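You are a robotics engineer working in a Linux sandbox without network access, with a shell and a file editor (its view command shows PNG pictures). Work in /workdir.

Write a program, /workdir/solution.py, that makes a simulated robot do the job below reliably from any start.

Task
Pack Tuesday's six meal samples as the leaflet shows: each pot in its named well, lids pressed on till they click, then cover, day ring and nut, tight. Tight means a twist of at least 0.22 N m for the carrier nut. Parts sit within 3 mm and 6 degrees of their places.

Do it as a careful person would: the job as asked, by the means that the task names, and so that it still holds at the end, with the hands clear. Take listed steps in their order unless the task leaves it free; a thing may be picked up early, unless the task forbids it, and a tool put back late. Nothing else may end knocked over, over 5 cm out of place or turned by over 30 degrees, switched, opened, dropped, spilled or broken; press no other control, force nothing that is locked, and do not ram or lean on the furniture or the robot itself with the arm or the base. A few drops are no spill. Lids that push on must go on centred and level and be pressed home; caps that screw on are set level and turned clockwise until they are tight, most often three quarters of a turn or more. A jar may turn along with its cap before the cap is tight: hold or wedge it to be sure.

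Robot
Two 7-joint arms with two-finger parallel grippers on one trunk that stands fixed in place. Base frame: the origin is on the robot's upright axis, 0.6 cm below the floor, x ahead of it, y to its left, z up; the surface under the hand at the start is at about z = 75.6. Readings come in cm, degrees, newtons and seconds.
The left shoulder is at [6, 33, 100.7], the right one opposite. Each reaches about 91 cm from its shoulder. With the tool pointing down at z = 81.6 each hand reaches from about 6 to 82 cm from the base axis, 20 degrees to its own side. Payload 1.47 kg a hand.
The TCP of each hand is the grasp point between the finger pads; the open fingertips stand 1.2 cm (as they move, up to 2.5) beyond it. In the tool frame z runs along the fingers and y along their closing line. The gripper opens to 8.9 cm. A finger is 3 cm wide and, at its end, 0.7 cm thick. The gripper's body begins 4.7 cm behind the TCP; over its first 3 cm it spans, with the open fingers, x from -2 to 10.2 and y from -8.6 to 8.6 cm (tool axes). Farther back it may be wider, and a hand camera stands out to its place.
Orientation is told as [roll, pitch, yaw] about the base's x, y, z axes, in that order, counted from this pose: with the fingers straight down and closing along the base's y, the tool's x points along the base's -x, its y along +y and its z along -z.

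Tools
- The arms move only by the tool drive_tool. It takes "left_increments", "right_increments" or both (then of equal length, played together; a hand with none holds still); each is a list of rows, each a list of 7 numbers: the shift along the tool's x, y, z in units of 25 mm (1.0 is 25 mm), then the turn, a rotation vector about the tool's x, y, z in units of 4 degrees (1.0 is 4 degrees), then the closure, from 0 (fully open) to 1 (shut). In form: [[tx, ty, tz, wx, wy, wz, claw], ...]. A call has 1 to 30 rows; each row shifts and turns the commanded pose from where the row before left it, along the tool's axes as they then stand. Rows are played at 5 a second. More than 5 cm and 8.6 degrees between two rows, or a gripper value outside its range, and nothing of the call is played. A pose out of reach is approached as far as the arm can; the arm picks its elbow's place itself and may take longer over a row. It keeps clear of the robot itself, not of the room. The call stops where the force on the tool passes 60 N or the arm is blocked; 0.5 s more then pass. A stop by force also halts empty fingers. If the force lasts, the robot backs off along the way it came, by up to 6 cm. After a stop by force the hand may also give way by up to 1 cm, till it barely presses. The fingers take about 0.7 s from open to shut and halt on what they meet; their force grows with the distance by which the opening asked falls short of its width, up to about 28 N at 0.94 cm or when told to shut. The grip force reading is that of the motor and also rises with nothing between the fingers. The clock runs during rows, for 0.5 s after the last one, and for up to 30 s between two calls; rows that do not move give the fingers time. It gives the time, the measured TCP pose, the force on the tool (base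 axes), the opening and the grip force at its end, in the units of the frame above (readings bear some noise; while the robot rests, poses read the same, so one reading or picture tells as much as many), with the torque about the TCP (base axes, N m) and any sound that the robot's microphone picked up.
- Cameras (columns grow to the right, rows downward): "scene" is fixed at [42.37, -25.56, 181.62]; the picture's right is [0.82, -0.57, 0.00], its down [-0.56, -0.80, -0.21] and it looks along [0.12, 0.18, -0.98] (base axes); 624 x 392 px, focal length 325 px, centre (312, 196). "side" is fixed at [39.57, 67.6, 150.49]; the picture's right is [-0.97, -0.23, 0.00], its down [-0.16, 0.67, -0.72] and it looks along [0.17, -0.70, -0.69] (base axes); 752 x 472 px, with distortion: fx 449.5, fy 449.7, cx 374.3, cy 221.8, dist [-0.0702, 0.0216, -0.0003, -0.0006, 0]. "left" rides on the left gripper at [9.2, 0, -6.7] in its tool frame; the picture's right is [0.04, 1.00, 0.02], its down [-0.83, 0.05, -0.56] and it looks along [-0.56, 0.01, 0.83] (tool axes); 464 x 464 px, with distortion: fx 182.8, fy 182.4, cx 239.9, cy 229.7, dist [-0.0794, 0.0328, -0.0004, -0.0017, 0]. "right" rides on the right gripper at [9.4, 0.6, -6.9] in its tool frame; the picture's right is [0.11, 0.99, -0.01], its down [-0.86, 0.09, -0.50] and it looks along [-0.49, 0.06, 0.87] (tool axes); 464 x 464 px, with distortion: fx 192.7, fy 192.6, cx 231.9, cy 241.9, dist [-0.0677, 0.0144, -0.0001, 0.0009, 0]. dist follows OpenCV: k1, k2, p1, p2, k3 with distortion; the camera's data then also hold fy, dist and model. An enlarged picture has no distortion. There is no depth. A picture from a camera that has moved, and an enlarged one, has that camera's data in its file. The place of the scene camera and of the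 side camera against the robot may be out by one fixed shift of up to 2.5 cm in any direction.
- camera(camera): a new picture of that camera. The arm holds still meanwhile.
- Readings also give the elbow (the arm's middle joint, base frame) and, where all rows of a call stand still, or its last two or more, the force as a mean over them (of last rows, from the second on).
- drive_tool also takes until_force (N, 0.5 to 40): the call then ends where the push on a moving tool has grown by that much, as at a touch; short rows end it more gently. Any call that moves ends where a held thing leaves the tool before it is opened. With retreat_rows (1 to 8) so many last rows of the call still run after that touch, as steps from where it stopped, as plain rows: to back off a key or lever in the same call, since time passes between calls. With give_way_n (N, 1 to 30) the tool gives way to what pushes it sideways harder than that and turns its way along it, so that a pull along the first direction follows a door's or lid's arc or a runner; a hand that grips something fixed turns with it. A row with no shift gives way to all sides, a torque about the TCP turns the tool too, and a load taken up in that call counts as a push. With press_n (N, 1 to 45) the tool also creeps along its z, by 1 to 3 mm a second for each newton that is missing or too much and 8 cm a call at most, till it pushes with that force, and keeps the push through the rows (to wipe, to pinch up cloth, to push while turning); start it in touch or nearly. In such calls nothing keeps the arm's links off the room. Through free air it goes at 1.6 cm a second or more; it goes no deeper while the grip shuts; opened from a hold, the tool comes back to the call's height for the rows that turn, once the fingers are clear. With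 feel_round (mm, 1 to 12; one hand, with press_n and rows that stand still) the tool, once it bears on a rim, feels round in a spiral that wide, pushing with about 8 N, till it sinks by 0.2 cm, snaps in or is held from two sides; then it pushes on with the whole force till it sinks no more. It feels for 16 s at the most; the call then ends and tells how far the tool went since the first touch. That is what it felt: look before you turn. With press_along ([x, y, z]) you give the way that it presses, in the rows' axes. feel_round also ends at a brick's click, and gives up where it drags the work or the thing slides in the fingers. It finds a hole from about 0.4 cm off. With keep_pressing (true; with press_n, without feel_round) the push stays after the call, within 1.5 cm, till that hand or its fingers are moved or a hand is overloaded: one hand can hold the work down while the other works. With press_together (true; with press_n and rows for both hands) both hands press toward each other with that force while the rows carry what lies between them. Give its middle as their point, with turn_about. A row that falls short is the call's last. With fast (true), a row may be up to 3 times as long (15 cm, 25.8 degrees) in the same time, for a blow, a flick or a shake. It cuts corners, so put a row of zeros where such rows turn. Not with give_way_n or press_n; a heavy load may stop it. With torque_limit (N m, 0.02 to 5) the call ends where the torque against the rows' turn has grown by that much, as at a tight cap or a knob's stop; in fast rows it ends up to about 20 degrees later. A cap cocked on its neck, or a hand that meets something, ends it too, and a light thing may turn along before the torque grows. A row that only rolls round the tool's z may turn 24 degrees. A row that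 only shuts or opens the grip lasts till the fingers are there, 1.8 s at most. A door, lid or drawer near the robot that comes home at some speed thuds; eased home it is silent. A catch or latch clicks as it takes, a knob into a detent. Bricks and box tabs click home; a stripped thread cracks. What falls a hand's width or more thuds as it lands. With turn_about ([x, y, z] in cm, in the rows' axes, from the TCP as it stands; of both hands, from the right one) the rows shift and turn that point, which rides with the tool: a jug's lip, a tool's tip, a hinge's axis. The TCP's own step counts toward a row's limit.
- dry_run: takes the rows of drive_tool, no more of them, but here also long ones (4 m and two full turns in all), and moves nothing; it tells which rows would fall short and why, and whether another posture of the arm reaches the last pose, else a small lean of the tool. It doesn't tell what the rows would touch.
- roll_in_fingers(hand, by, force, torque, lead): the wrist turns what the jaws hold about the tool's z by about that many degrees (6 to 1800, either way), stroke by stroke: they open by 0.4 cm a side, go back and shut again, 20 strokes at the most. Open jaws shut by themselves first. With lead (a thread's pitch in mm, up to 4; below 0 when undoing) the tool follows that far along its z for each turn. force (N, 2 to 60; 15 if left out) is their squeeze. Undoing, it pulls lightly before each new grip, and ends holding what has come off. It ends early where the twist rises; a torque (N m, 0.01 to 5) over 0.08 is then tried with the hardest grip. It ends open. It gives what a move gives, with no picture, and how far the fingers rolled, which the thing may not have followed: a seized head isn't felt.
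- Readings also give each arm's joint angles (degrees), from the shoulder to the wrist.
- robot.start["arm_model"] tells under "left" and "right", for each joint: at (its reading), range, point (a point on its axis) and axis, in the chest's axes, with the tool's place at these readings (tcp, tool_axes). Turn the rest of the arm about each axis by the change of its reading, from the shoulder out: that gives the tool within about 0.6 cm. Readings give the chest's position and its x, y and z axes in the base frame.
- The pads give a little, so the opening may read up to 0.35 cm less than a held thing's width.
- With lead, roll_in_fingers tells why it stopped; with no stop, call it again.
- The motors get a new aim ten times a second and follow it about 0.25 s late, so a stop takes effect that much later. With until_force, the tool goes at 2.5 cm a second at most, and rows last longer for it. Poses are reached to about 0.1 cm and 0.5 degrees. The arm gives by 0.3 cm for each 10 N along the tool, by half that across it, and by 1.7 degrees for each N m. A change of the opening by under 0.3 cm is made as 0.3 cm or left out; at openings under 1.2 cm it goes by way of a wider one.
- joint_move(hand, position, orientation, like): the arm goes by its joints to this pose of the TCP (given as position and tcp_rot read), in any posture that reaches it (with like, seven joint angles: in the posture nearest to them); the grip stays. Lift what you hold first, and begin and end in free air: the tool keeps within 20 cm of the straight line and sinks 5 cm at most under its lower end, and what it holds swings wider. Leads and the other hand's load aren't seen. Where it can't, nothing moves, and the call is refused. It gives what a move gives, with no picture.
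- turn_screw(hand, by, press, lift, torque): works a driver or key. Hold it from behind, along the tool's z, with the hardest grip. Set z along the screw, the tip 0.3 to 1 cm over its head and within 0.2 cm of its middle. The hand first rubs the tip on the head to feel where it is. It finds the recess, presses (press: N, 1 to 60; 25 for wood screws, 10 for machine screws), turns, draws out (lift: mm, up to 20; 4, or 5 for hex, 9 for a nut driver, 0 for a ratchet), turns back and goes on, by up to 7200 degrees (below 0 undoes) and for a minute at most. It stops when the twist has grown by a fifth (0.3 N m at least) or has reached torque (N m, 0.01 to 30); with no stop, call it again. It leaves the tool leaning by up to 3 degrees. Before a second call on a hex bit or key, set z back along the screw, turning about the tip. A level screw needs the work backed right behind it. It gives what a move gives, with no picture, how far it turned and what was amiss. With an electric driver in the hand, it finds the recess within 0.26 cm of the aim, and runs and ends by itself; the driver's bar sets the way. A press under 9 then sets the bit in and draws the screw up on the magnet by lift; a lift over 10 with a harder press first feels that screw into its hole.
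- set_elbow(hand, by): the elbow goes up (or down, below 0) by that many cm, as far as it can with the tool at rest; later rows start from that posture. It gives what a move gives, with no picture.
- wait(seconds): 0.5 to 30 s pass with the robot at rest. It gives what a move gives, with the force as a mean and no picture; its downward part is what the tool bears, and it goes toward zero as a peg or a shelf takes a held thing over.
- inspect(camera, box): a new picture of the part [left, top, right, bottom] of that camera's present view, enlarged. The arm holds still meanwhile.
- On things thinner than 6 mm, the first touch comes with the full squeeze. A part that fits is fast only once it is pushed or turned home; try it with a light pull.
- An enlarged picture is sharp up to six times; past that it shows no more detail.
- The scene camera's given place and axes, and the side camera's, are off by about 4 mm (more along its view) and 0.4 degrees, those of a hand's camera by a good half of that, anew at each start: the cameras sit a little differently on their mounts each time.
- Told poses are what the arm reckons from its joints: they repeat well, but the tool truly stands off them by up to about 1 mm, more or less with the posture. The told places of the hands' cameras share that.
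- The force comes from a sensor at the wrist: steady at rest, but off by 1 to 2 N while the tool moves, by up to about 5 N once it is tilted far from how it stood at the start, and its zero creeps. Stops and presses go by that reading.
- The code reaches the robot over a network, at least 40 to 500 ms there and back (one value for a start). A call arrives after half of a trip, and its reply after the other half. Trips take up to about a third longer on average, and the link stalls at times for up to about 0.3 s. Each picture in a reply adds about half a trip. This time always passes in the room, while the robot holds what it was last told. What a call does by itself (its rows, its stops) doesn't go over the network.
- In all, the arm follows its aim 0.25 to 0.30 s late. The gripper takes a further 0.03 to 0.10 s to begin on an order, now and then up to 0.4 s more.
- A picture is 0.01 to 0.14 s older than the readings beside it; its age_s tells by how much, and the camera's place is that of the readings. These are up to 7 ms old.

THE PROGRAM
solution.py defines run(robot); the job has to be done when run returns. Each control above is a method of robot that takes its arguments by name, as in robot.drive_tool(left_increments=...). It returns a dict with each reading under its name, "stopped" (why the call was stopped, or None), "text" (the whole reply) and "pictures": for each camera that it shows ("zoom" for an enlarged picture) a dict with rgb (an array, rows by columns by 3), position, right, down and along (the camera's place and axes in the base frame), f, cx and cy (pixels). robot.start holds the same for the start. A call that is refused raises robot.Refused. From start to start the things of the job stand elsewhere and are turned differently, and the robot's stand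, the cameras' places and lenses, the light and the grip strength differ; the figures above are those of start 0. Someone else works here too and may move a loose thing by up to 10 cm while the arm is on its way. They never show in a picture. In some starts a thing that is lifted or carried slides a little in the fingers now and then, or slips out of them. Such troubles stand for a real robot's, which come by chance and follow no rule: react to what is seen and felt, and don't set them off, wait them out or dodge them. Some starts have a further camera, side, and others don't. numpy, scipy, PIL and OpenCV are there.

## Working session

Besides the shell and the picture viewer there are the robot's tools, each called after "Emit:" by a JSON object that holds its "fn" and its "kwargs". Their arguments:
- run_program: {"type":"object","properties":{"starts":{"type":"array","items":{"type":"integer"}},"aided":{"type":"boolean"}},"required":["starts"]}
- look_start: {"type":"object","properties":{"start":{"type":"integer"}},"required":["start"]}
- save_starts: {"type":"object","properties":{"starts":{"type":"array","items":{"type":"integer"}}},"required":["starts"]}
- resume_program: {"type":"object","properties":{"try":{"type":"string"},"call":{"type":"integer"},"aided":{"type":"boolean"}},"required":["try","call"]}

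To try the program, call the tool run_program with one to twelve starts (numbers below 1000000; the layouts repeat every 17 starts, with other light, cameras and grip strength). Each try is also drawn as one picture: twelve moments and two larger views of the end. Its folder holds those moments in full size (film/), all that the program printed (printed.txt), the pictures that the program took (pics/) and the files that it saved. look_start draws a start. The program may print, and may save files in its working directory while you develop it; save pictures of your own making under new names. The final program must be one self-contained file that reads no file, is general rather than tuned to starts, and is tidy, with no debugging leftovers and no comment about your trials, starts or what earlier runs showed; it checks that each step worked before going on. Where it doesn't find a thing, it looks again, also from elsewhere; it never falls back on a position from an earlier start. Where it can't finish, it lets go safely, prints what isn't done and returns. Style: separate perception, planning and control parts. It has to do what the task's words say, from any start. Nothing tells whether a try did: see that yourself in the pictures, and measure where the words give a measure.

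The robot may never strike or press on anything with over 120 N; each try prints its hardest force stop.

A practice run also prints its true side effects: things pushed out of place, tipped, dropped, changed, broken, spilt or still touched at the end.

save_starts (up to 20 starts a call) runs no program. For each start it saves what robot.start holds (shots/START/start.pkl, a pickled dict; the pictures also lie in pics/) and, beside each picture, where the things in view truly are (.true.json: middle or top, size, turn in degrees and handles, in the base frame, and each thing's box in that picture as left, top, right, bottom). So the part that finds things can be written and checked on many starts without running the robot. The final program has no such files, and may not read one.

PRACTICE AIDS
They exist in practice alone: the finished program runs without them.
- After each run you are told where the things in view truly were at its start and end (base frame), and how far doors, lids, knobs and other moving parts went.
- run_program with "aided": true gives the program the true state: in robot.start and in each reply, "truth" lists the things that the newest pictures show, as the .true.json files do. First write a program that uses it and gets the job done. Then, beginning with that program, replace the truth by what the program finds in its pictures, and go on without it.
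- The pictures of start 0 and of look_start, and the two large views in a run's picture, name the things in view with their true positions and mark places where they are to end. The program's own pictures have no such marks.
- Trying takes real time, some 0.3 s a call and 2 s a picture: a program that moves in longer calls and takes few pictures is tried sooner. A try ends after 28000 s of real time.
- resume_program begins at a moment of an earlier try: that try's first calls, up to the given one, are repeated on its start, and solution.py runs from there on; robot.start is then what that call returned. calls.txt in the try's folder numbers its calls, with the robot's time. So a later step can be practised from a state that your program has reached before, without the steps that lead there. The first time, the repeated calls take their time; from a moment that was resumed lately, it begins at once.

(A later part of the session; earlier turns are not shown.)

View /workdir/runs/037_start461126/film.png

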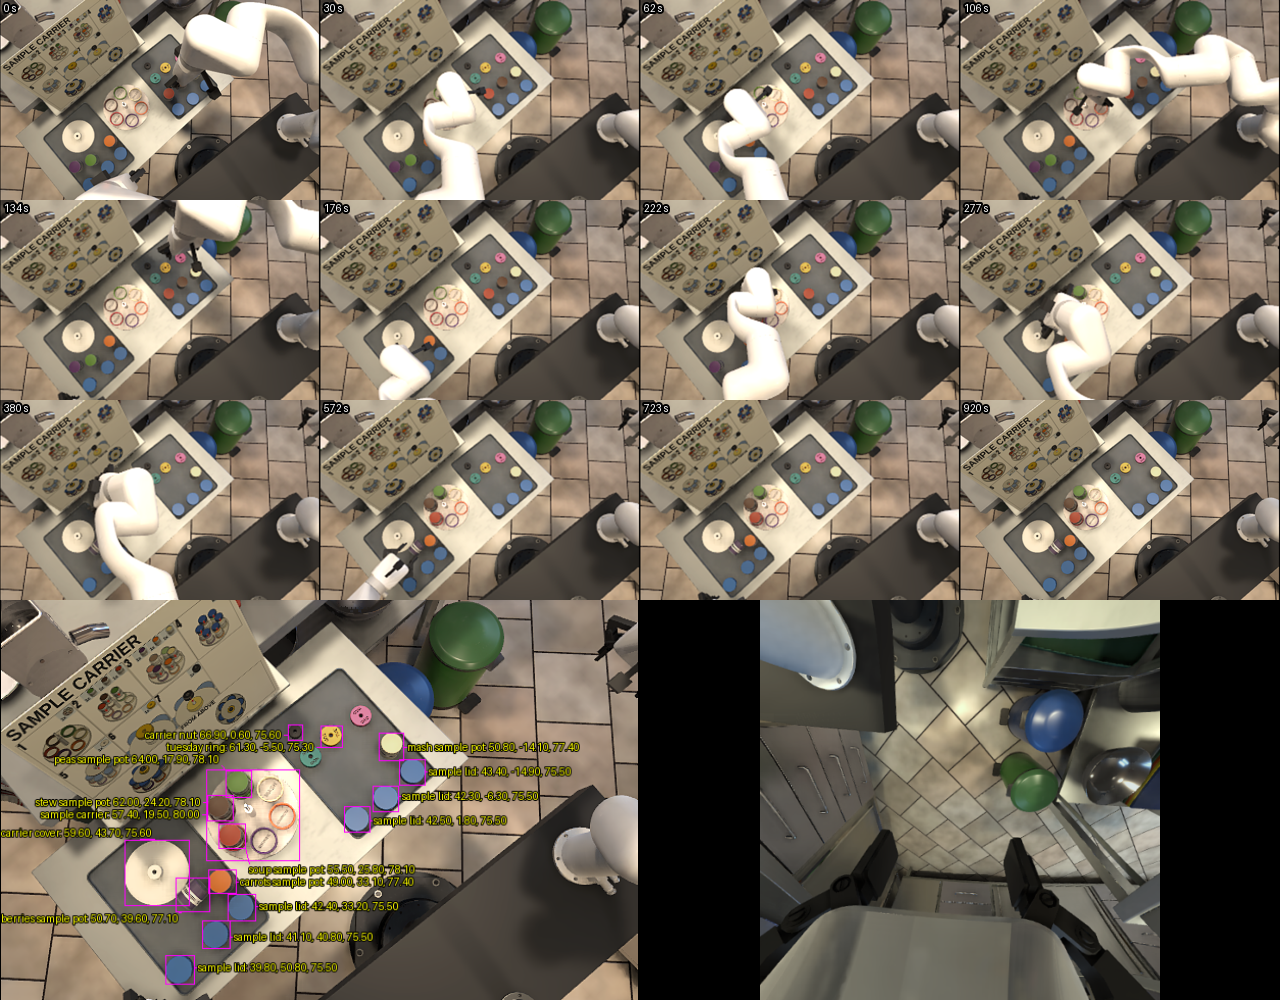

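View /workdir/runs/037_start561132/film.png

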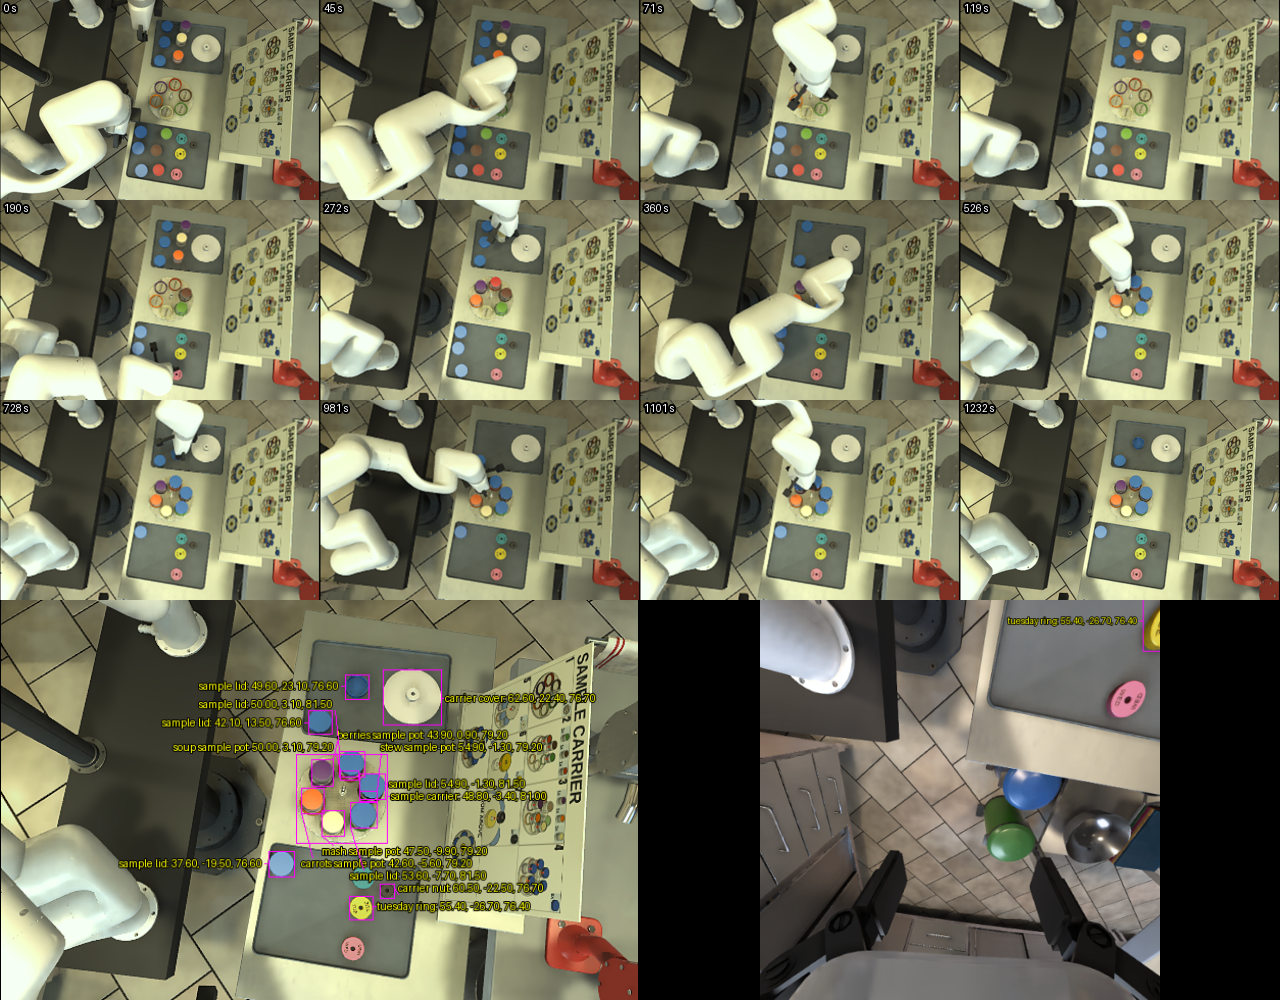

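```bash
cd /workdir && A=runs/037_start461126/pics; B=runs/037_start561132/pics; python dev/mont.py out/m1.jpg 4 $A/129_zoom.png $A/162_zoom.png $A/165_zoom.png $A/198_zoom.png $A/229_zoom.png $A/261_zoom.png $A/292_zoom.png $A/324_zoom.png; python dev/mont.py out/m2.jpg 4 $B/244_zoom.png $B/260_zoom.png $B/276_zoom.png $B/282_zoom.png $B/289_zoom.png $B/303_zoom.png $B/333_zoom.png $B/558_zoom.png; cat dev/mont.py
```

```text
import sys
from PIL import Image, ImageDraw
out=sys.argv[1]; cols=int(sys.argv[2]); fs=sys.argv[3:]
ims=[Image.open(f).convert('RGB') for f in fs]
w=max(i.width for i in ims);h=max(i.height for i in ims)
rows=(len(ims)+cols-1)//cols
W=Image.new('RGB',(w*cols,h*rows))
for k,i in enumerate(ims):
    ImageDraw.Draw(i).text((2,2),fs[k].split('/')[-3][-9:]+'/'+fs[k].split('/')[-1] if fs[k].count('/')>1 else fs[k],fill=(255,255,0))
    W.paste(i,((k%cols)*w,(k//cols)*h))
if W.width>2000: W=W.resize((2000,W.height*2000//W.width),Image.LANCZOS)
W.save(out)
```

View /workdir/out/m1.jpg

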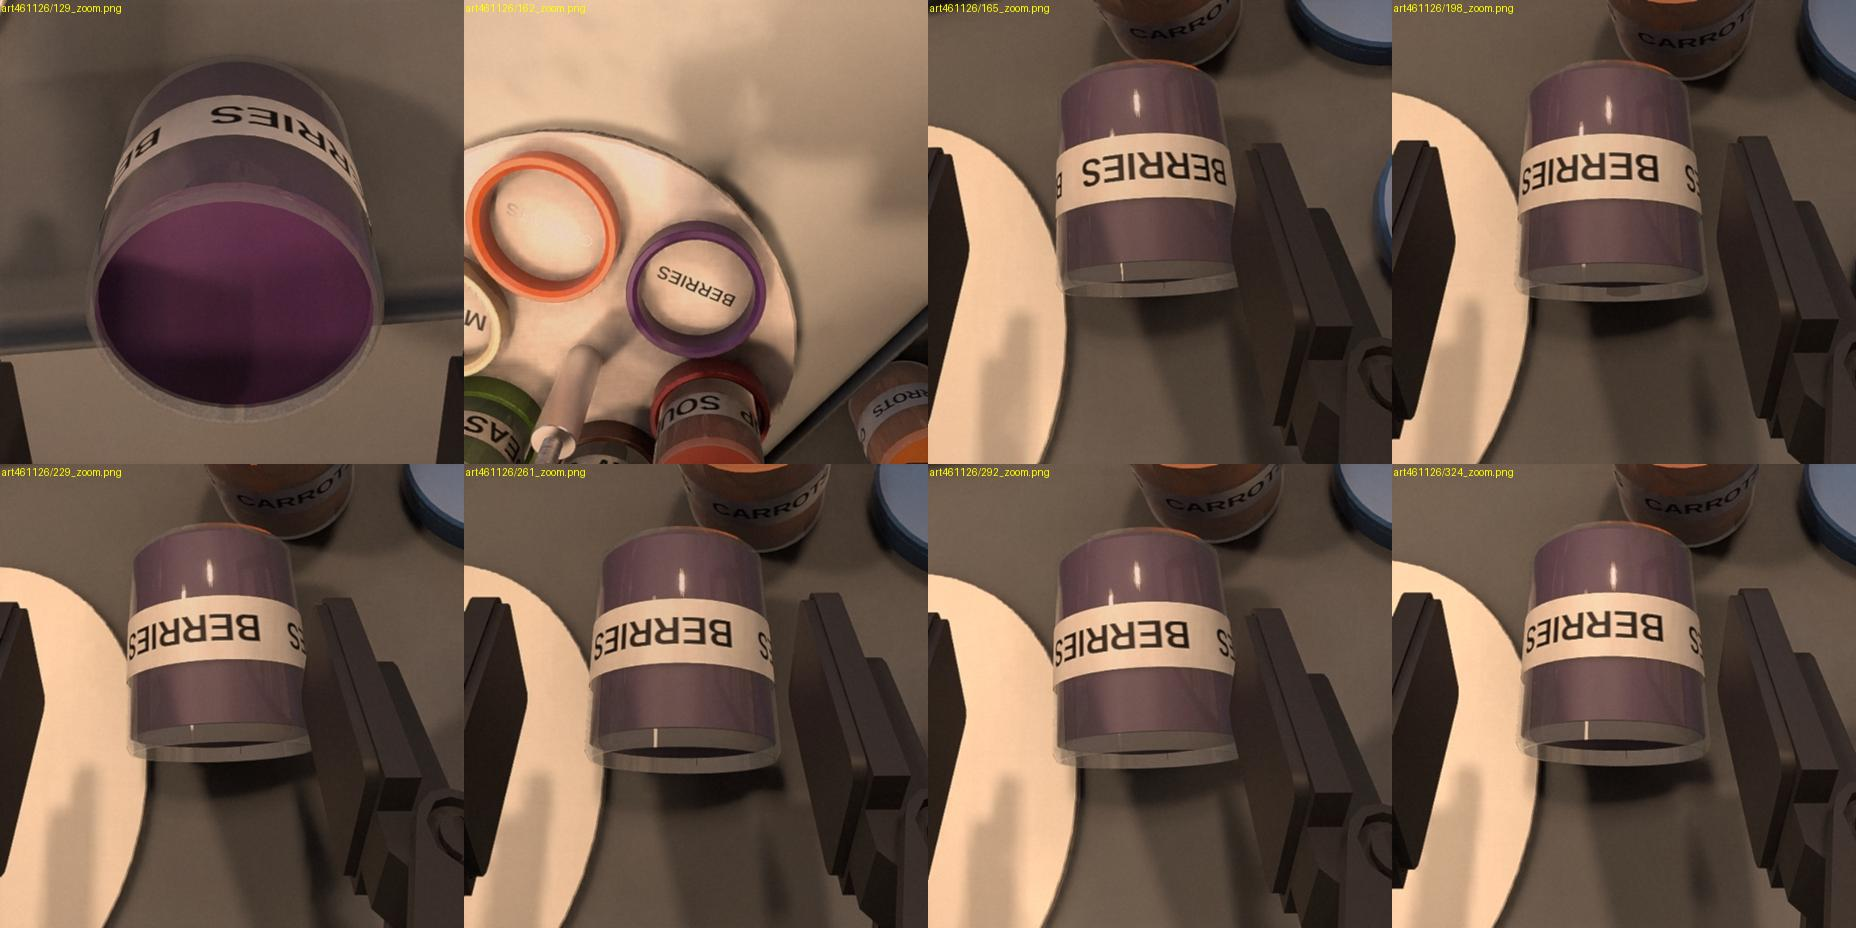

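View /workdir/out/m2.jpg

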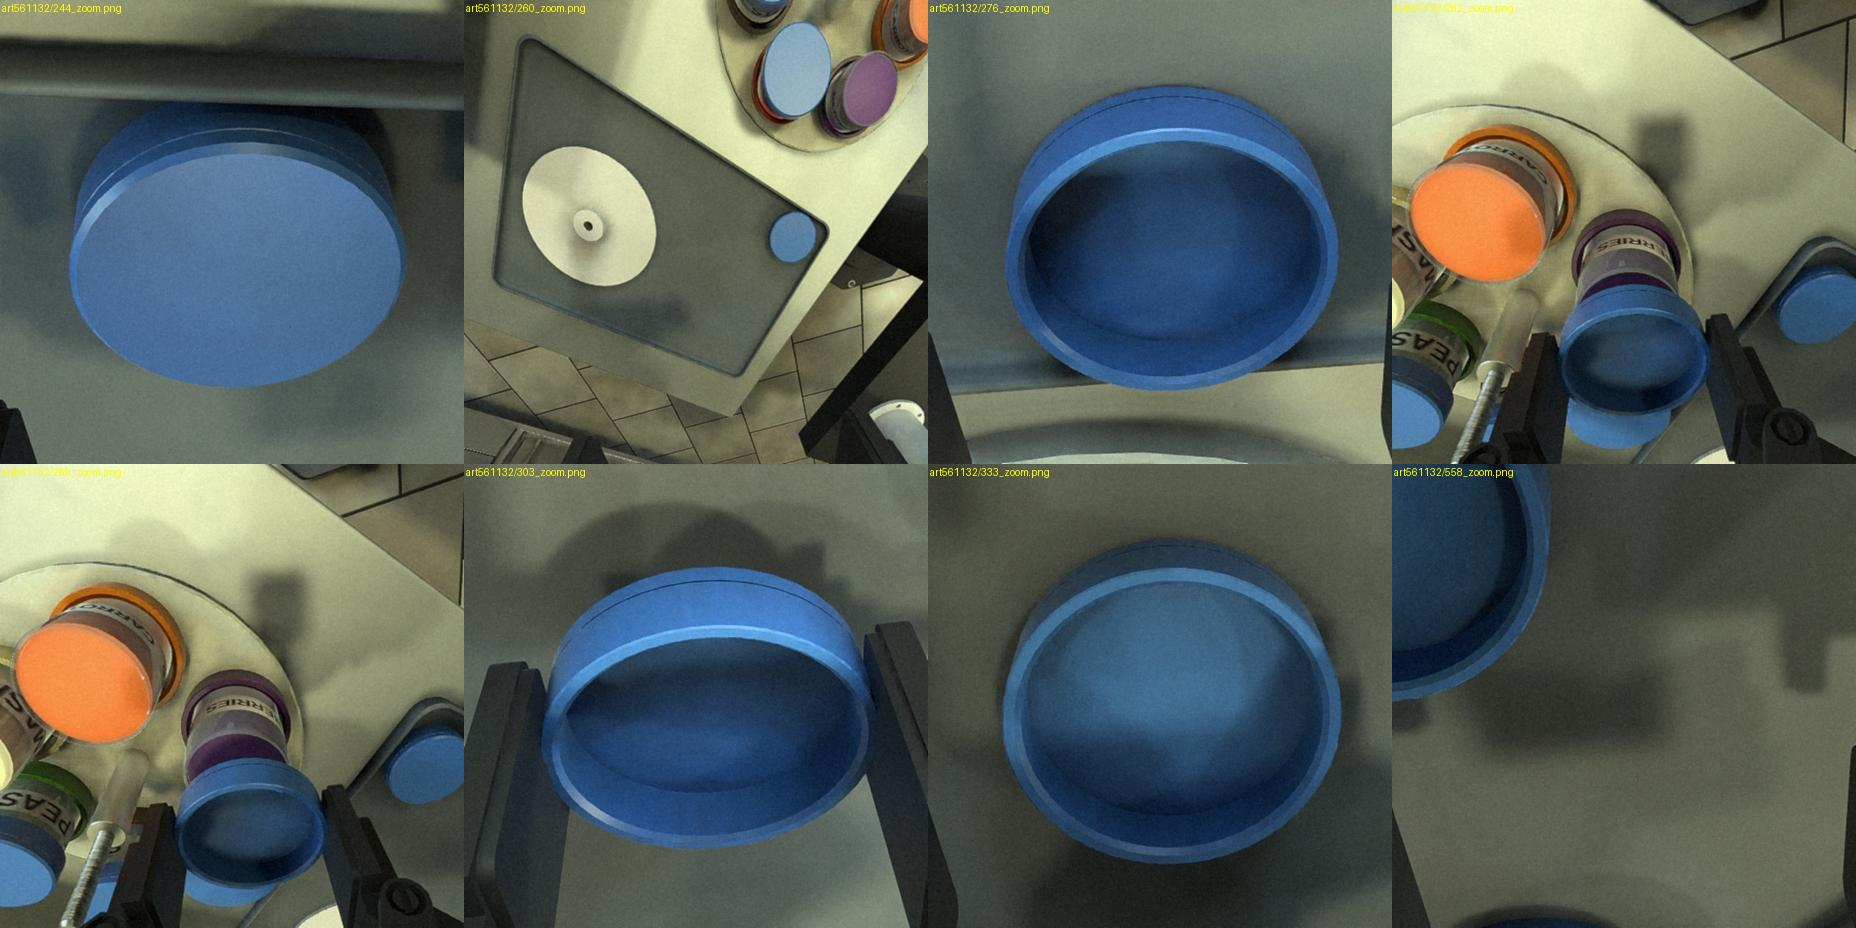

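```bash
cd /workdir && cat src/1_model.py
```

```text
"""Packs Tuesday's meal samples: six pots, six lids, the cover, the day ring and the nut.

Lengths are in cm, angles in degrees and forces in N, in the robot's base frame.
The file has five parts: models of the things, perception, planning, control and the job.
"""
import itertools
from dataclasses import dataclass, field, replace

import cv2
import numpy as np
from scipy import ndimage
from scipy.optimize import linear_sum_assignment
from scipy.spatial.transform import Rotation

# ======================================================================================
# Models of the things
# ======================================================================================

UP, LEVEL = np.array([0.0, 0.0, 1.0]), np.array([1.0, 1.0, 0.0])
POTS = ("peas pot", "stew pot", "soup pot", "berries pot", "carrots pot", "mash pot")  # the leaflet's order
NEAR, FAR, ALL = 1, -1, 0  # the half of a rim that a camera sees as an edge


class Setback(Exception):
    """A step didn't go as planned; the robot looks at everything anew before it goes on."""


def kind_of(name):
    return name.split()[-1]


def lid_step(pot):
    return f"lid on the {pot}"


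def unit(vectors):
    return vectors / np.maximum(np.linalg.norm(vectors, axis=-1, keepdims=True), 1e-9)


def grid(*ticks):
    return np.array(list(itertools.product(*ticks)), float)


def rotation(vector):
    return Rotation.from_rotvec(vector, degrees=True).as_matrix()


def heading(angle):
    """Level unit vectors at these angles from the base's x."""
    angle = np.radians(angle)
    return np.stack([np.cos(angle), np.sin(angle), np.zeros_like(angle)], -1)


def bearing(vector):
    return np.degrees(np.arctan2(vector[..., 1], vector[..., 0]))


def level_distance(a, b):
    return np.linalg.norm(np.asarray(a)[..., :2] - np.asarray(b)[..., :2], axis=-1)


def angle_between(a, b):
    return np.degrees(np.arccos(np.clip(a @ b, -1, 1)))


@dataclass(frozen=True)
class Shape:
    """A round part at its nominal size; heights count from its underside."""
    stack: tuple  # the cylinders that it fills: (radius, bottom, top); the last is gripped
    face: tuple   # the coloured disc that is seen from above: (radius, height)
    rims: tuple   # its sharp circles: (radius, height, visible half)
    tips: tuple   # how high the fingertips may stand in a grasp, the surest first


SHAPES = {
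    "pot": Shape(((2.64, 0.0, 5.9),), (2.5, 5.65),
                 ((2.5, 5.9, ALL), (2.5, 5.4, ALL), (2.64, 2.2, NEAR), (2.645, 3.9, NEAR),
                  (2.59, 0.08, NEAR)), (3.0, 4.3)),
    "lid": Shape(((3.0, 0.0, 1.63),), (2.95, 1.55),
                 ((2.98, 1.55, FAR), (2.88, 1.63, NEAR), (3.0, 1.5, NEAR), (3.0, 0.0, NEAR)),
                 (0.35, 0.7, 1.12)),
    "cover": Shape(((7.6, 0.0, 0.4), (1.68, 0.4, 1.9)), (7.59, 0.4),
                   ((7.59, 0.4, ALL), (1.68, 1.9, ALL), (0.49, 1.9, ALL)), (0.7,)),
    "ring": Shape(((2.64, 0.0, 1.3),), (2.58, 1.25),
                  ((2.53, 1.3, ALL), (2.64, 1.18, NEAR), (2.64, 0.03, NEAR), (0.59, 1.3, ALL)), (0.3, 0.65)),
    "nut": Shape(((1.66, 0.0, 1.9),), (1.6, 1.85),
                 ((1.53, 1.9, ALL), (1.62, 0.5, NEAR), (0.46, 1.9, ALL)), (0.4, 1.15)),
}


def rim_samples(base, axes, rims, count=48):
    """Points on coaxial circles, as rows of: point, outward normal, tangent, visible half."""
    ring = heading(np.arange(count) * 360 / count)
    outward, tangent = ring @ axes.T, np.cross(UP, ring) @ axes.T
    return np.vstack([
        np.column_stack([base + height * axes[:, 2] + radius * outward, outward, tangent,
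                         np.full(count, half)]) for radius, height, half in rims])


@dataclass
class Cylinder:
    base: np.ndarray
    axis: np.ndarray
    radius: float
    height: float

    def distance(self, points):
        """Distance of the points from the surface, below zero inside."""
        offset = points - self.base
        along = offset @ self.axis
        out = np.sqrt(np.maximum((offset * offset).sum(-1) - along ** 2, 0)) - self.radius
        over = np.abs(along - self.height / 2) - self.height / 2
        return (np.hypot(np.maximum(out, 0), np.maximum(over, 0))
                + np.minimum(np.maximum(out, over), 0))

    def shrunk(self, by):
        return Cylinder(self.base + by / 4 * self.axis, self.axis, self.radius - by, self.height - by / 2)

    def hides(self, points, eye):
        """Whether it stands between each point and the eye."""
        start, ray = points - self.base, eye - points
        height, rise = start @ self.axis, ray @ self.axis + 1e-9
        ends = np.sort(np.stack([-height / rise, (self.height - height) / rise]), 0).clip(0, 1)
        start = start - height[..., None] * self.axis
        ray = ray - rise[..., None] * self.axis
        nearest = np.clip(-(start * ray).sum(-1) / ((ray * ray).sum(-1) + 1e-9), *ends)
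        miss = np.linalg.norm(start + nearest[..., None] * ray, axis=-1)
        return (ends[1] > ends[0]) & (miss < self.radius + 0.05)


@dataclass
class Box:
    """An upright block, turned about the vertical."""
    centre: np.ndarray
    yaw: float
    half: np.ndarray

    def __post_init__(self):
        self.axes = rotation(self.yaw * UP)

    def distance(self, points):
        out = np.abs((points - self.centre) @ self.axes) - self.half
        return np.linalg.norm(np.maximum(out, 0), axis=-1) + np.minimum(out.max(-1), 0)

    def hides(self, points, eye):
        start, ray = (points - self.centre) @ self.axes, (eye - points) @ self.axes + 1e-9
        ends = np.sort(np.stack([-self.half - start, self.half - start]) / ray, 0)
        return ends[0].max(-1).clip(0, 1) < ends[1].min(-1).clip(0, 1)


@dataclass(eq=False)
class Part:
    name: str
    kind: str
    scale: float
    base: np.ndarray  # the middle of its underside
    axes: np.ndarray = field(default_factory=lambda: np.eye(3))
    clarity: float = 1.0  # how well the views from afar bore it out

    @property
    def shape(self):
        return SHAPES[self.kind]

    @property
    def axis(self):
        return self.axes[:, 2]

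    @property
    def radius(self):
        return self.shape.stack[0][0] * self.scale

    @property
    def height(self):
        return self.shape.stack[-1][2] * self.scale

    @property
    def grip_width(self):
        return 2 * self.shape.stack[-1][0] * self.scale

    @property
    def grip_depth(self):
        """How far the fingers reach down its sides, and so how far it can slide in them."""
        return self.height - self.shape.tips[0] * self.scale

    @property
    def middle(self):
        return self.base + self.axis * self.height / 2

    @property
    def top(self):
        return self.base + self.axis * self.height

    def rims(self):
        return rim_samples(self.base, self.axes, [
            (r * self.scale, h * self.scale, half) for r, h, half in self.shape.rims])

    def solids(self):
        return [Cylinder(self.base + self.axis * low * self.scale, self.axis, r * self.scale,
                         (high - low) * self.scale) for r, low, high in self.shape.stack]

    def moved(self, shift, turn=np.eye(3), pivot=np.zeros(3)):
        return replace(self, base=turn @ (self.base - pivot) + pivot + shift, axes=turn @ self.axes)

    def upright_at(self, base):
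        return replace(self, base=np.array(base, float), axes=np.eye(3))


@dataclass
class Carrier:
    """The plate with its six wells and its post; heights count from the top of the plate."""
    centre: np.ndarray
    yaw: float  # towards the first well
    scale: float
    names: tuple = ()  # of the wells, counter-clockwise

    PLATE_RADIUS, PLATE_HEIGHT = 11.0, 1.22
    WELL_CIRCLE, WELL_INSIDE, WELL_OUTSIDE, WELL_HEIGHT = 7.28, 2.717, 3.212, 1.42
    POST_RADIUS, SHOULDER, ROD_RADIUS, ROD_TOP = 0.92, 6.47, 0.4, 11.32
    WELL_FACE = (2.97, 1.2)  # the circle that a well's wall makes from above: radius, height

    @property
    def table(self):
        return self.centre[2] - self.PLATE_HEIGHT * self.scale

    def wells(self):
        return self.centre + self.WELL_CIRCLE * self.scale * heading(self.yaw + 60 * np.arange(6))

    def well(self, name):
        return self.wells()[self.names.index(name)]

    def on_post(self, height):
        return self.centre + UP * height * self.scale

    def rims(self):
        inside, outside, top = self.scale * np.array(
            [self.WELL_INSIDE, self.WELL_OUTSIDE, self.WELL_HEIGHT])
        rims = [(outside, top, FAR), (outside, 0, NEAR), (inside, 0.88 * top, NEAR), (inside, 0, FAR)]
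        return np.vstack([rim_samples(well, np.eye(3), rims, 36) for well in self.wells()])

    def post(self):
        k = self.scale
        return [Cylinder(self.centre, UP, self.POST_RADIUS * k, self.SHOULDER * k),
                Cylinder(self.centre, UP, self.ROD_RADIUS * k, self.ROD_TOP * k)]

    def solids(self):
        k = self.scale
        plate = Cylinder(self.on_post(-self.PLATE_HEIGHT), UP, self.PLATE_RADIUS * k,
                         self.PLATE_HEIGHT * k)
        return [plate] + self.post() + [
            Cylinder(well, UP, self.WELL_OUTSIDE * k, self.WELL_HEIGHT * k) for well in self.wells()]


@dataclass
class Tray:
    centre: np.ndarray  # of its underside
    yaw: float
    scale: float
    half: np.ndarray    # from its centre to its rim, along and across

    HALF_SIZE, FLOOR_HEIGHT, RIM_HEIGHT = np.array([17.85, 12.75]), 0.52, 1.5

    def corners(self):
        signs = np.array([[1, 1, 0], [1, -1, 0], [-1, 1, 0], [-1, -1, 0]])
        return self.centre + signs * np.r_[self.half, 0] @ rotation(self.yaw * UP).T

    def floor(self):
        return Box(self.centre, self.yaw, np.r_[self.half, self.FLOOR_HEIGHT * self.scale])

    def rim(self):
        """Its sloping walls, each as two steps."""
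        (a, b), top = self.half, self.RIM_HEIGHT * self.scale
        return [Box(self.centre + side * (out + 0.6 - thick) * heading(self.yaw + turn), self.yaw + turn,
                    np.array([thick, length + 0.5, height]))
                for turn, out, length in ((0, a, b), (90, b, a)) for side in (-1, 1)
                for thick, height in ((0.4, 0.67 * top), (0.27, top))]


@dataclass
class Cart:
    front: np.ndarray  # a point on the front edge of its top
    yaw: float

    SHELF_DEPTH, SHELF_HEIGHT = 35.8, 14.1  # the lip of the shelf on which the leaflet stands

    def top(self):
        return Box(self.front + 25 * heading(self.yaw) - 10 * UP, self.yaw, np.array([26.0, 60.0, 10.0]))

    def shelf(self):
        """The space that the shelf and the leaflet take up."""
        centre = self.front + (self.SHELF_DEPTH + 9.7) * heading(self.yaw) + (self.SHELF_HEIGHT + 29) * UP
        return Box(centre, self.yaw, np.array([10.0, 32.0, 30.0]))


@dataclass
class Scene:
    """What the robot believes about the things before it."""
    carrier: Carrier
    cart: Cart
    trays: list = field(default_factory=list)
    loose: list = field(default_factory=list)   # the parts that are not packed
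    packed: dict = field(default_factory=dict)  # the parts in the carrier, by their step

    def with_carrier_moved(self, shift, turn):
        centre, turning = self.carrier.centre, rotation(turn * UP)
        return replace(
            self, carrier=replace(self.carrier, centre=centre + shift, yaw=self.carrier.yaw + turn),
            packed={step: part.moved(shift, turning, centre) for step, part in self.packed.items()})

    def floor_under(self, point):
        place = np.r_[point[:2], self.carrier.table]
        on_tray = any(tray.floor().distance(place) < 0 for tray in self.trays)
        return place + UP * on_tray * Tray.FLOOR_HEIGHT * self.carrier.scale

    def part_solids(self, without=()):
        parts = [part for part in [*self.loose, *self.packed.values()] if part not in without]
        return [solid for part in parts for solid in part.solids()]

    def things(self, without=()):
        """The cylinders of the carrier and of the parts."""
        return self.carrier.solids() + self.part_solids(without)

    def obstacles(self, without=()):
        """All that a hand keeps clear of; the cart's top is lowered to let fingertips near it."""
        top = self.cart.top()
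        return [replace(top, centre=top.centre - 0.5 * UP), self.cart.shelf(), *self.things(without),
                *(side for tray in self.trays for side in tray.rim())]
```

```bash
cd /workdir && cat src/4_plan.py
```

```text
# ======================================================================================
# Planning
# ======================================================================================

FINGERS_DOWN = np.diag([-1.0, 1.0, -1.0])
FULL_OPENING = 8.9
FINGER_HALF_WIDTH = 1.6


def tool_axes(yaw, tilt=0.0):
    """The tool turned about the vertical, its fingers tilted away from its camera."""
    return Rotation.from_euler("yz", [-tilt, yaw], degrees=True).as_matrix() @ FINGERS_DOWN


def swing(start, end):
    """The least turn that takes one direction to another, as a rotation vector."""
    return unit(np.cross(start, end)) * angle_between(start, end)


def tip_length(opening):
    """How far the fingertips stand beyond the TCP; the fingers swing on links."""
    return np.sqrt(5.5 ** 2 - (opening / 2 - 0.9) ** 2) - 3.02


@dataclass
class Pose:
    """The place of a TCP; the tool's axes are the columns of `axes`."""
    position: np.ndarray
    axes: np.ndarray

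    def moved(self, shift, turn=np.eye(3), pivot=np.zeros(3)):
        return Pose(turn @ (self.position - pivot) + pivot + shift, turn @ self.axes)

    def raised(self, height):
        return self.moved(UP * height)

    def to_base(self, part):
        return part.moved(self.position, self.axes)

    def to_tool(self, part):
        return part.moved(-self.position, self.axes.T, self.position)


def hand_outline(opening, held=None):
    """Points on the hand and on what it holds, in tool axes, each with its margin."""
    tip, half = tip_length(opening), opening / 2
    across = np.linspace(-FINGER_HALF_WIDTH, FINGER_HALF_WIDTH, 5)
    points = []
    for back, thick in ((0.0, 0.7), (0.9, 1.2), (1.9, 1.3), (3.0, 1.35), (4.0, 1.5)):
        points.append(grid(across, (-half - thick, -half, half, half + thick), [tip - back], [0.0]))
    knuckle = np.array([np.interp(opening, (0, 5, FULL_OPENING), track)
                        for track in ((5.4, 7.3, 8.6), (-3.4, -4.6, -6.7))])
    for y, z in [*np.linspace((half + 1.5, tip - 4.0), knuckle, 6)[1:], knuckle - [1, 2]]:
        points.append(grid((-0.5, 0.5), (-y, y), [z], [0.35]))
    body = [grid(np.linspace(-2, 2, 4), np.linspace(-4.8, 4.8, 8), [-4.6], [0.6]),
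            grid((-2.3, 0, 2.3), (-4.8, 0, 4.8), [-6.3], [0.6]),
            grid((-5.8, -2.5, 0.5, 3.5), (-5, 0, 5), (-8, -10, -12), [0.4])]
    camera = [grid((8, 10, 11.8), (-1.6, 0, 1.6), (-6.2, -8, -10), [0.5]), grid((6, 8), [0], [-11], [1.5])]
    wrist = [np.column_stack([5.2 * heading(np.arange(8) * 45.0) - UP * back, np.full(8, 0.5)])
             for back in (14.5, 17, 20, 24, 28)]
    points += body + camera + wrist
    if held is not None:
        rims = [(radius * held.scale * share, height * held.scale, ALL)
                for radius, *ends in held.shape.stack for height in ends
                for share in np.arange(1, 0, -1.5 / radius)]
        surface = rim_samples(held.base, held.axes, rims, int(6 * held.radius))[:, :3]
        points.append(np.column_stack([surface, np.zeros(len(surface))]))
    return np.vstack(points)


def hand_solids(pose, opening):
    """The fingers and the gripper's body, roughly."""
    back, tip = -pose.axes[:, 2], tip_length(opening)
    solids = [Cylinder(pose.position + 4.4 * back, back, 4.2, 24.0)]
    for side in (-1, 1):
        for x in (-0.9, 0.0, 0.9):
            base = pose.position + pose.axes @ [x, side * (opening / 2 + 0.75), tip + 0.1]
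            solids.append(Cylinder(base, back, 0.85, 7.0))
        base = pose.position + pose.axes @ [0, side * (opening / 2 + 2.0), tip - 4.0]
        solids.append(Cylinder(base, back, 1.9, 6.0))
    return solids


def hand_space(pose, opening):
    """The room that the other hand leaves to this one and to its camera."""
    camera = Cylinder(pose.position + pose.axes @ [3.0, 0.0, -8.5], pose.axes[:, 0], 3.0, 9.0)
    return [solid.shrunk(-1.0) for solid in (*hand_solids(pose, opening), camera)]


def clearances(poses, outline, solids, enough=3.0):
    """For each pose, the least gap between the outline and the solids, up to `enough`."""
    points = np.stack([outline[:, :3] @ pose.axes.T + pose.position for pose in poses])
    middle = points.mean((0, 1))
    extent = np.linalg.norm(points - middle, axis=2).max() + enough + outline[:, 3].max()
    gaps = np.full(len(poses), enough)
    for solid in solids:
        if solid.distance(middle) < extent:
            gaps = np.minimum(gaps, (solid.distance(points) - outline[:, 3]).min(1))
    return gaps


class Arm:
    """What an arm can reach, and the ways on which it goes."""
    TOOL_LENGTH, WRIST_OFFSET, STRETCH, FOLD = 24.7, 7.6, 63.0, 17.0
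    SPIN_MARGIN = 18.0

    def __init__(self, side):
        self.side = side
        self.sign = 1 if side == "left" else -1
        self.shoulder = np.array([6.0, 33.0 * self.sign, 100.7])
        self.rest = Pose(np.array([33.0, 50.0 * self.sign, 100.0]), tool_axes(85 * self.sign))
        self.favoured_spin = 70.0
        self.other_at_rest = Cylinder(np.array([32.0, -46.0 * self.sign, 60.0]), UP, 11.0, 80.0)

    def spin(self, pose):
        """How far the wrist is turned, from 0 to 360; both ends lie just past its stops."""
        upright = rotation(swing(pose.axes[:, 2], -UP)) @ pose.axes
        return self.sign * (bearing(-upright[:, 0]) - bearing(pose.position - self.shoulder)) % 360

    def pose_at(self, position, spin, lean=np.zeros(3)):
        yaw = bearing(position - self.shoulder) + self.sign * spin
        return Pose(position, rotation(lean) @ tool_axes(yaw))

    def spare_reach(self, pose):
        """About how many cm the pose lies within the arm's limits."""
        along = pose.axes[:, 2]
        wrist = pose.position - self.TOOL_LENGTH * along - self.shoulder
        span = np.hypot(np.linalg.norm(np.cross(wrist, along)) - self.WRIST_OFFSET, wrist @ along)
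        turn = 180 - self.SPIN_MARGIN - abs(self.spin(pose) - 180)
        return min(self.STRETCH - span, span - self.FOLD, turn / 3)

    def between(self, start, end, step, turn):
        """Poses along the straight way to `end`, on which the wrist keeps off its stops."""
        a, b = (np.r_[pose.position, self.spin(pose), swing(-UP, pose.axes[:, 2])]
                for pose in (start, end))
        sweep = np.degrees(level_distance(a, b) / min(
            level_distance(place, self.shoulder) for place in (a, (a + b) / 2, b)))
        angle = abs(b[3] - a[3]) + np.linalg.norm(b[4:] - a[4:]) + sweep
        count = int(max(np.linalg.norm(b[:3] - a[:3]) / step, angle / turn)) + 1
        return [self.pose_at(c[:3], c[3], c[4:]) for c in np.linspace(a, b, count + 1)[1:]]

    def route(self, start, end, outline, solids, floor):
        """Waypoints of a short clear way: up, across with the outline above `floor`, and down."""
        def lowest(pose):
            return (outline[:, :3] @ pose.axes[2]).min() + pose.position[2]

        def length(way):
            return sum(np.linalg.norm(b.position - a.position) for a, b in itertools.pairwise(way))

        ways = []
        for height, back_start, back_end, back_middle in itertools.product(
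                floor + np.array([0, 2.5, 6.5, 10, 16]), (0, 4, 9), (0, 4, 9), (0, 12)):
            a, b = (pose.moved(np.array([-back, 0, max(height - lowest(pose), 0)]))
                    for pose, back in ((start, back_start), (end, back_end)))
            way = [start, a, b, end]
            if back_middle:
                across = self.between(a, b, 10.0, 30.0)
                way.insert(2, across[(len(across) - 1) // 2].moved(np.array([-back_middle, 0, 0])))
            ways.append(way)

        ends = clearances([start, end], outline, solids) - 0.15
        reach = min(0.0, self.spare_reach(start), self.spare_reach(end)) - 0.7
        least, best = min(0.7, *ends) - 0.2, (-np.inf, None)
        for way in sorted(ways, key=length):
            spare = np.inf
            for a, b in itertools.pairwise(way):
                wanted = min(1.5, ends[0] if a is start else np.inf, ends[1] if b is end else np.inf)
                poses = self.between(a, b, 1.5, 10.0)
                gap = clearances(poses, outline, solids).min()
                within = min(map(self.spare_reach, poses[::-4])) - reach
                spare = min(spare, gap - wanted, within) if gap > least and within > -0.8 else -np.inf
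                if spare <= best[0]:
                    break
            if spare > best[0]:
                best = (spare, way[1:])
            if spare >= 0:
                break
        if best[1] is None:
            raise Setback(f"the {self.side} hand has no clear way")
        return best[1]


FINGER_GAP = 0.4  # on each side of a part, when the fingers come down round it or let it go
LEAST_GAP = 0.1
GRASP_TILTS = (0, 10, -10, 20, -20, 28, -28, 34, 40, -45, -55)


@dataclass
class Transfer:
    """One hand's carrying of a part to a goal."""
    cost: float
    arm: Arm
    part: Part
    goal: Part
    pick: Pose
    place: Pose


def grasp_pose(part, yaw, tilt, tips):
    """A grasp across the part's axis, with the fingers' lowest corner `tips` above its underside."""
    edge = 0.8 * np.clip(tilt / 20, -1, 1)  # where the part's axis crosses the fingers' ends
    height = tips * part.scale + (FINGER_HALF_WIDTH - abs(edge)) * abs(np.sin(np.radians(tilt)))
    axes = rotation(swing(UP, part.axis)) @ tool_axes(yaw, tilt)
    return Pose(part.base + height * part.axis - axes @ [edge, 0, tip_length(part.grip_width)], axes)


def best_pose(arm, poses, outline, solids, rise):
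    """The pose with most room and reach, also on the way down to it from `rise` above, and its cost."""
    spare = np.array([min(arm.spare_reach(pose), arm.spare_reach(pose.raised(rise))) for pose in poses])
    poses, spare = [pose for pose, left in zip(poses, spare) if left > 0], spare[spare > 0]
    if not poses:
        return np.inf, None
    gaps = np.min([clearances([pose.raised(height) for pose in poses], outline, solids, 1.0)
                   for height in (0, rise)], 0)
    costs = (2 * (1.0 - gaps) ** 2 + 0.1 * np.maximum(4 - spare, 0)
             + np.abs([arm.spin(pose) - arm.favoured_spin for pose in poses]) / 250)
    costs[gaps < LEAST_GAP] = np.inf
    return costs.min(), poses[costs.argmin()]


def plan_direct(scene, arms, part, goal, rise):
    """The best way for one hand to carry the part to its goal, or None."""
    outline, solids = hand_outline(part.grip_width + 2 * FINGER_GAP), scene.obstacles([part])
    options = [(abs(tilt) / 60 + (tilt / 25) ** 2 + 0.5 * rank ** 2, tilt, tips)
               for tilt in GRASP_TILTS for rank, tips in enumerate(part.shape.tips)
               if tips + abs(tilt) / 75 < part.height / part.scale - 0.5]
    best = None
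    for (cost, tilt, tips), arm in itertools.product(sorted(options), arms):
        ends = []
        for place, height in ((goal, rise), (part, hover_height(part))):
            if cost < (best.cost if best else np.inf):
                poses = [grasp_pose(place, yaw, tilt, tips) for yaw in np.arange(0, 360, 6.0)]
                extra, pose = best_pose(arm, poses, outline, [*solids, arm.other_at_rest], height)
                cost += extra
                ends.append(pose)
        if cost < (best.cost if best else np.inf):
            best = Transfer(cost, arm, part, goal, pick=ends[1], place=ends[0])
    return best


def hover_height(part):
    """How far above its grasp a hand stops to look at a part."""
    return part.grip_depth + 2.0


def free_places(scene, arms, part):
    """Level places where the part can stand clear of all else, those that both hands reach first."""
    cart, solids = scene.cart, scene.obstacles([part])[1:]
    offsets = grid(np.arange(part.radius + 2, 30, 1.5), np.arange(-36, 37, 1.5), [0.0])
    places = cart.front + offsets @ rotation(cart.yaw * UP).T
    room = np.min([solid.distance(places + UP) for solid in solids], 0) - part.radius
    stretch = np.max([level_distance(places, arm.shoulder) for arm in arms], 0)
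    costs = np.maximum(stretch, 62) - 3 * np.minimum(room, 3) + 0.1 * level_distance(places, part.base)
    chosen = []
    for index in np.argsort(costs):
        if room[index] > 1.0 and all(level_distance(places[index], other) > 3 for other in chosen):
            chosen.append(places[index])
            yield part.upright_at(scene.floor_under(places[index]))


def plan_transfer(scene, arms, parts, goal, rise):
    """The next carry towards the goal: straight there, or to where the other hand can take over."""
    options = []
    for part in parts:
        if direct := plan_direct(scene, arms, part, goal, rise):
            options.append(direct)
            if direct.cost < 1:
                break
    if options:
        return min(options, key=lambda option: option.cost)
    for part in parts:
        for stop in itertools.islice(free_places(scene, arms, part), 12):
            later = replace(scene, loose=[other for other in scene.loose if other is not part])
            if plan_direct(later, arms, stop, goal, rise):
                if first := plan_direct(scene, arms, part, stop, hover_height(part)):
                    return first
    raise Setback(f"no hand can bring the {goal.name} to its place")


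def aligned(pose, held, goal):
    """The pose nearest to this one in which the held part is at its goal."""
    part = pose.to_base(held)
    return pose.moved(goal.base - part.base, rotation(swing(part.axis, goal.axis)), part.base)


def plan_set_down(scene, arm, pose, held):
    """A free place for a part that is in the hand already, and the pose there."""
    outline = hand_outline(held.grip_width + 2 * FINGER_GAP)
    solids = [*scene.obstacles(), arm.other_at_rest]
    for goal in itertools.islice(free_places(scene, [arm], pose.to_base(held)), 20):
        poses = [aligned(pose, held, goal).moved(0, rotation(turn * UP), goal.base)
                 for turn in range(0, 360, 15)]
        cost, place = best_pose(arm, poses, outline, solids, 3.0)
        if cost < np.inf:
            return goal, place
    raise Setback(f"there is no free place for the {held.name}")


def plan_carrier_shift(scene):
    """A short free slide for a carrier that stands too far off or too near the shelf; or None."""
    carrier, cart = scene.carrier, scene.cart

    def excess(centre):
        return np.maximum((centre - cart.front) @ heading(cart.yaw) - 24.0, centre[..., 0] - 67.5)

    shifts = grid(np.arange(-4.5, 0.1, 0.5), np.arange(-3, 3.1, 0.25), [0.0])
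    shifts = shifts[np.linalg.norm(shifts, axis=1) < 4.6]
    way = carrier.on_post(-0.5) + shifts * np.linspace(0.25, 1, 4)[:, None, None]
    solids = [side for tray in scene.trays for side in tray.rim()]
    solids += scene.part_solids(scene.packed.values())
    room = np.min([solid.distance(way).min(0) for solid in [cart.shelf(), *solids]], 0)
    costs = (3 * np.maximum(excess(carrier.centre + shifts) + 2.5, 0) + np.linalg.norm(shifts, axis=1)
             + 30 * np.maximum(Carrier.PLATE_RADIUS * carrier.scale + 0.2 - room, 0))
    shift = shifts[costs.argmin()]
    return shift if excess(carrier.centre) > 0 and shift[0] < -1 else None


def fingertips_at(arm, point, spin, lean):
    """The pose with the lowest edge of the shut fingers at this point."""
    pose = arm.pose_at(point, spin, lean)
    tips = grid((-FINGER_HALF_WIDTH, FINGER_HALF_WIDTH), (-0.7, 0.7), [tip_length(0)]) @ pose.axes.T
    return pose.moved(-tips[tips[:, 2] < tips[:, 2].min() + 0.05].mean(0))


def plan_press(scene, arms, point, present):
    """An arm and a pose to push on a point from above; the first arm stands at `present`."""
    outline, solids = hand_outline(0.0), [scene.cart.shelf(), *scene.carrier.post()]
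    for lean, arm in itertools.product((0, 8, 16, 24, 32), arms):
        leaning = lean * heading(bearing(point - arm.shoulder) - 90)
        spins = sorted(range(20, 341, 10), key=lambda spin: abs(spin - arms[0].spin(present)))
        for pose in (fingertips_at(arm, point, spin, leaning) for spin in spins):
            if arm.spare_reach(pose.raised(2)) > 1.5 and clearances([pose], outline, solids) > 1.0:
                return arm, pose
    raise Setback("no hand can press there")


@dataclass
class Screwing:
    """One hand turns the nut between two spins of its wrist; the other holds the carrier."""
    turner: Arm
    spins: tuple  # where a clockwise stroke begins and where it ends
    holder: Arm
    hold: Pose


def holding_poses(scene, arm):
    """Poses in which the shut fingers, coming from outside, bear on the plate between two wells."""
    carrier, outline, solids = scene.carrier, hand_outline(0.0), scene.obstacles()
    for gap, lean, facing in itertools.product(range(6), (26, 33), (90, 180, 270)):
        outward = carrier.yaw + 30 + 60 * gap
        point = carrier.centre + (Carrier.PLATE_RADIUS * carrier.scale - 0.55) * heading(outward)
        spin = arm.sign * (outward + facing - bearing(point - arm.shoulder)) % 360
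        pose = fingertips_at(arm, point, spin, lean * heading(outward + 90))
        way = [pose.raised(0.5).moved(-back * pose.axes[:, 2]) for back in (0, 1.5, 3, 5, 7)]
        room = min(clearances(way, outline, solids, 0.5).min(),
                   clearances(way, outline, [scene.cart.shelf()]).min() - 2)
        if room > -0.1 and min(map(arm.spare_reach, way)) > 0.5:
            yield room, pose


def plan_screwing(scene, arms, position, opening):
    """Shares out the work for a nut that is gripped with the TCP at this position."""
    spins, outline, options = np.arange(20, 341, 10), hand_outline(opening), []
    for turner, holder in itertools.permutations(arms):
        turning = [turner.pose_at(position, spin) for spin in spins]
        reach = turner.spare_reach(turning[9])
        for room, hold in holding_poses(scene, holder):
            apart = angle_between(*heading(bearing(np.array([hold.position, turner.shoulder]) - position)))
            solids = [scene.cart.shelf(), *(solid.shrunk(-0.8) for solid in hand_space(hold, 0.0))]
            labels, count = ndimage.label(clearances(turning, outline, solids) > 0.8)
            for label in range(1, count + 1):
                first, last = spins[labels == label][[0, -1]]
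                ends = (first, min(last, first + 200))[::-turner.sign]
                merit = (min(last - first, 150) + 10 * min(reach, 5) + min(apart, 100) + 100 * room
                         - abs(holder.spin(hold) - holder.favoured_spin) / 8)
                if last - first >= 40 and reach > -1 and apart > 50:
                    options.append((merit, Screwing(turner, ends, holder, hold)))
    if not options:
        raise Setback("the hands can't both get at the carrier to tighten the nut")
    return max(options, key=lambda option: option[0])[1]
```

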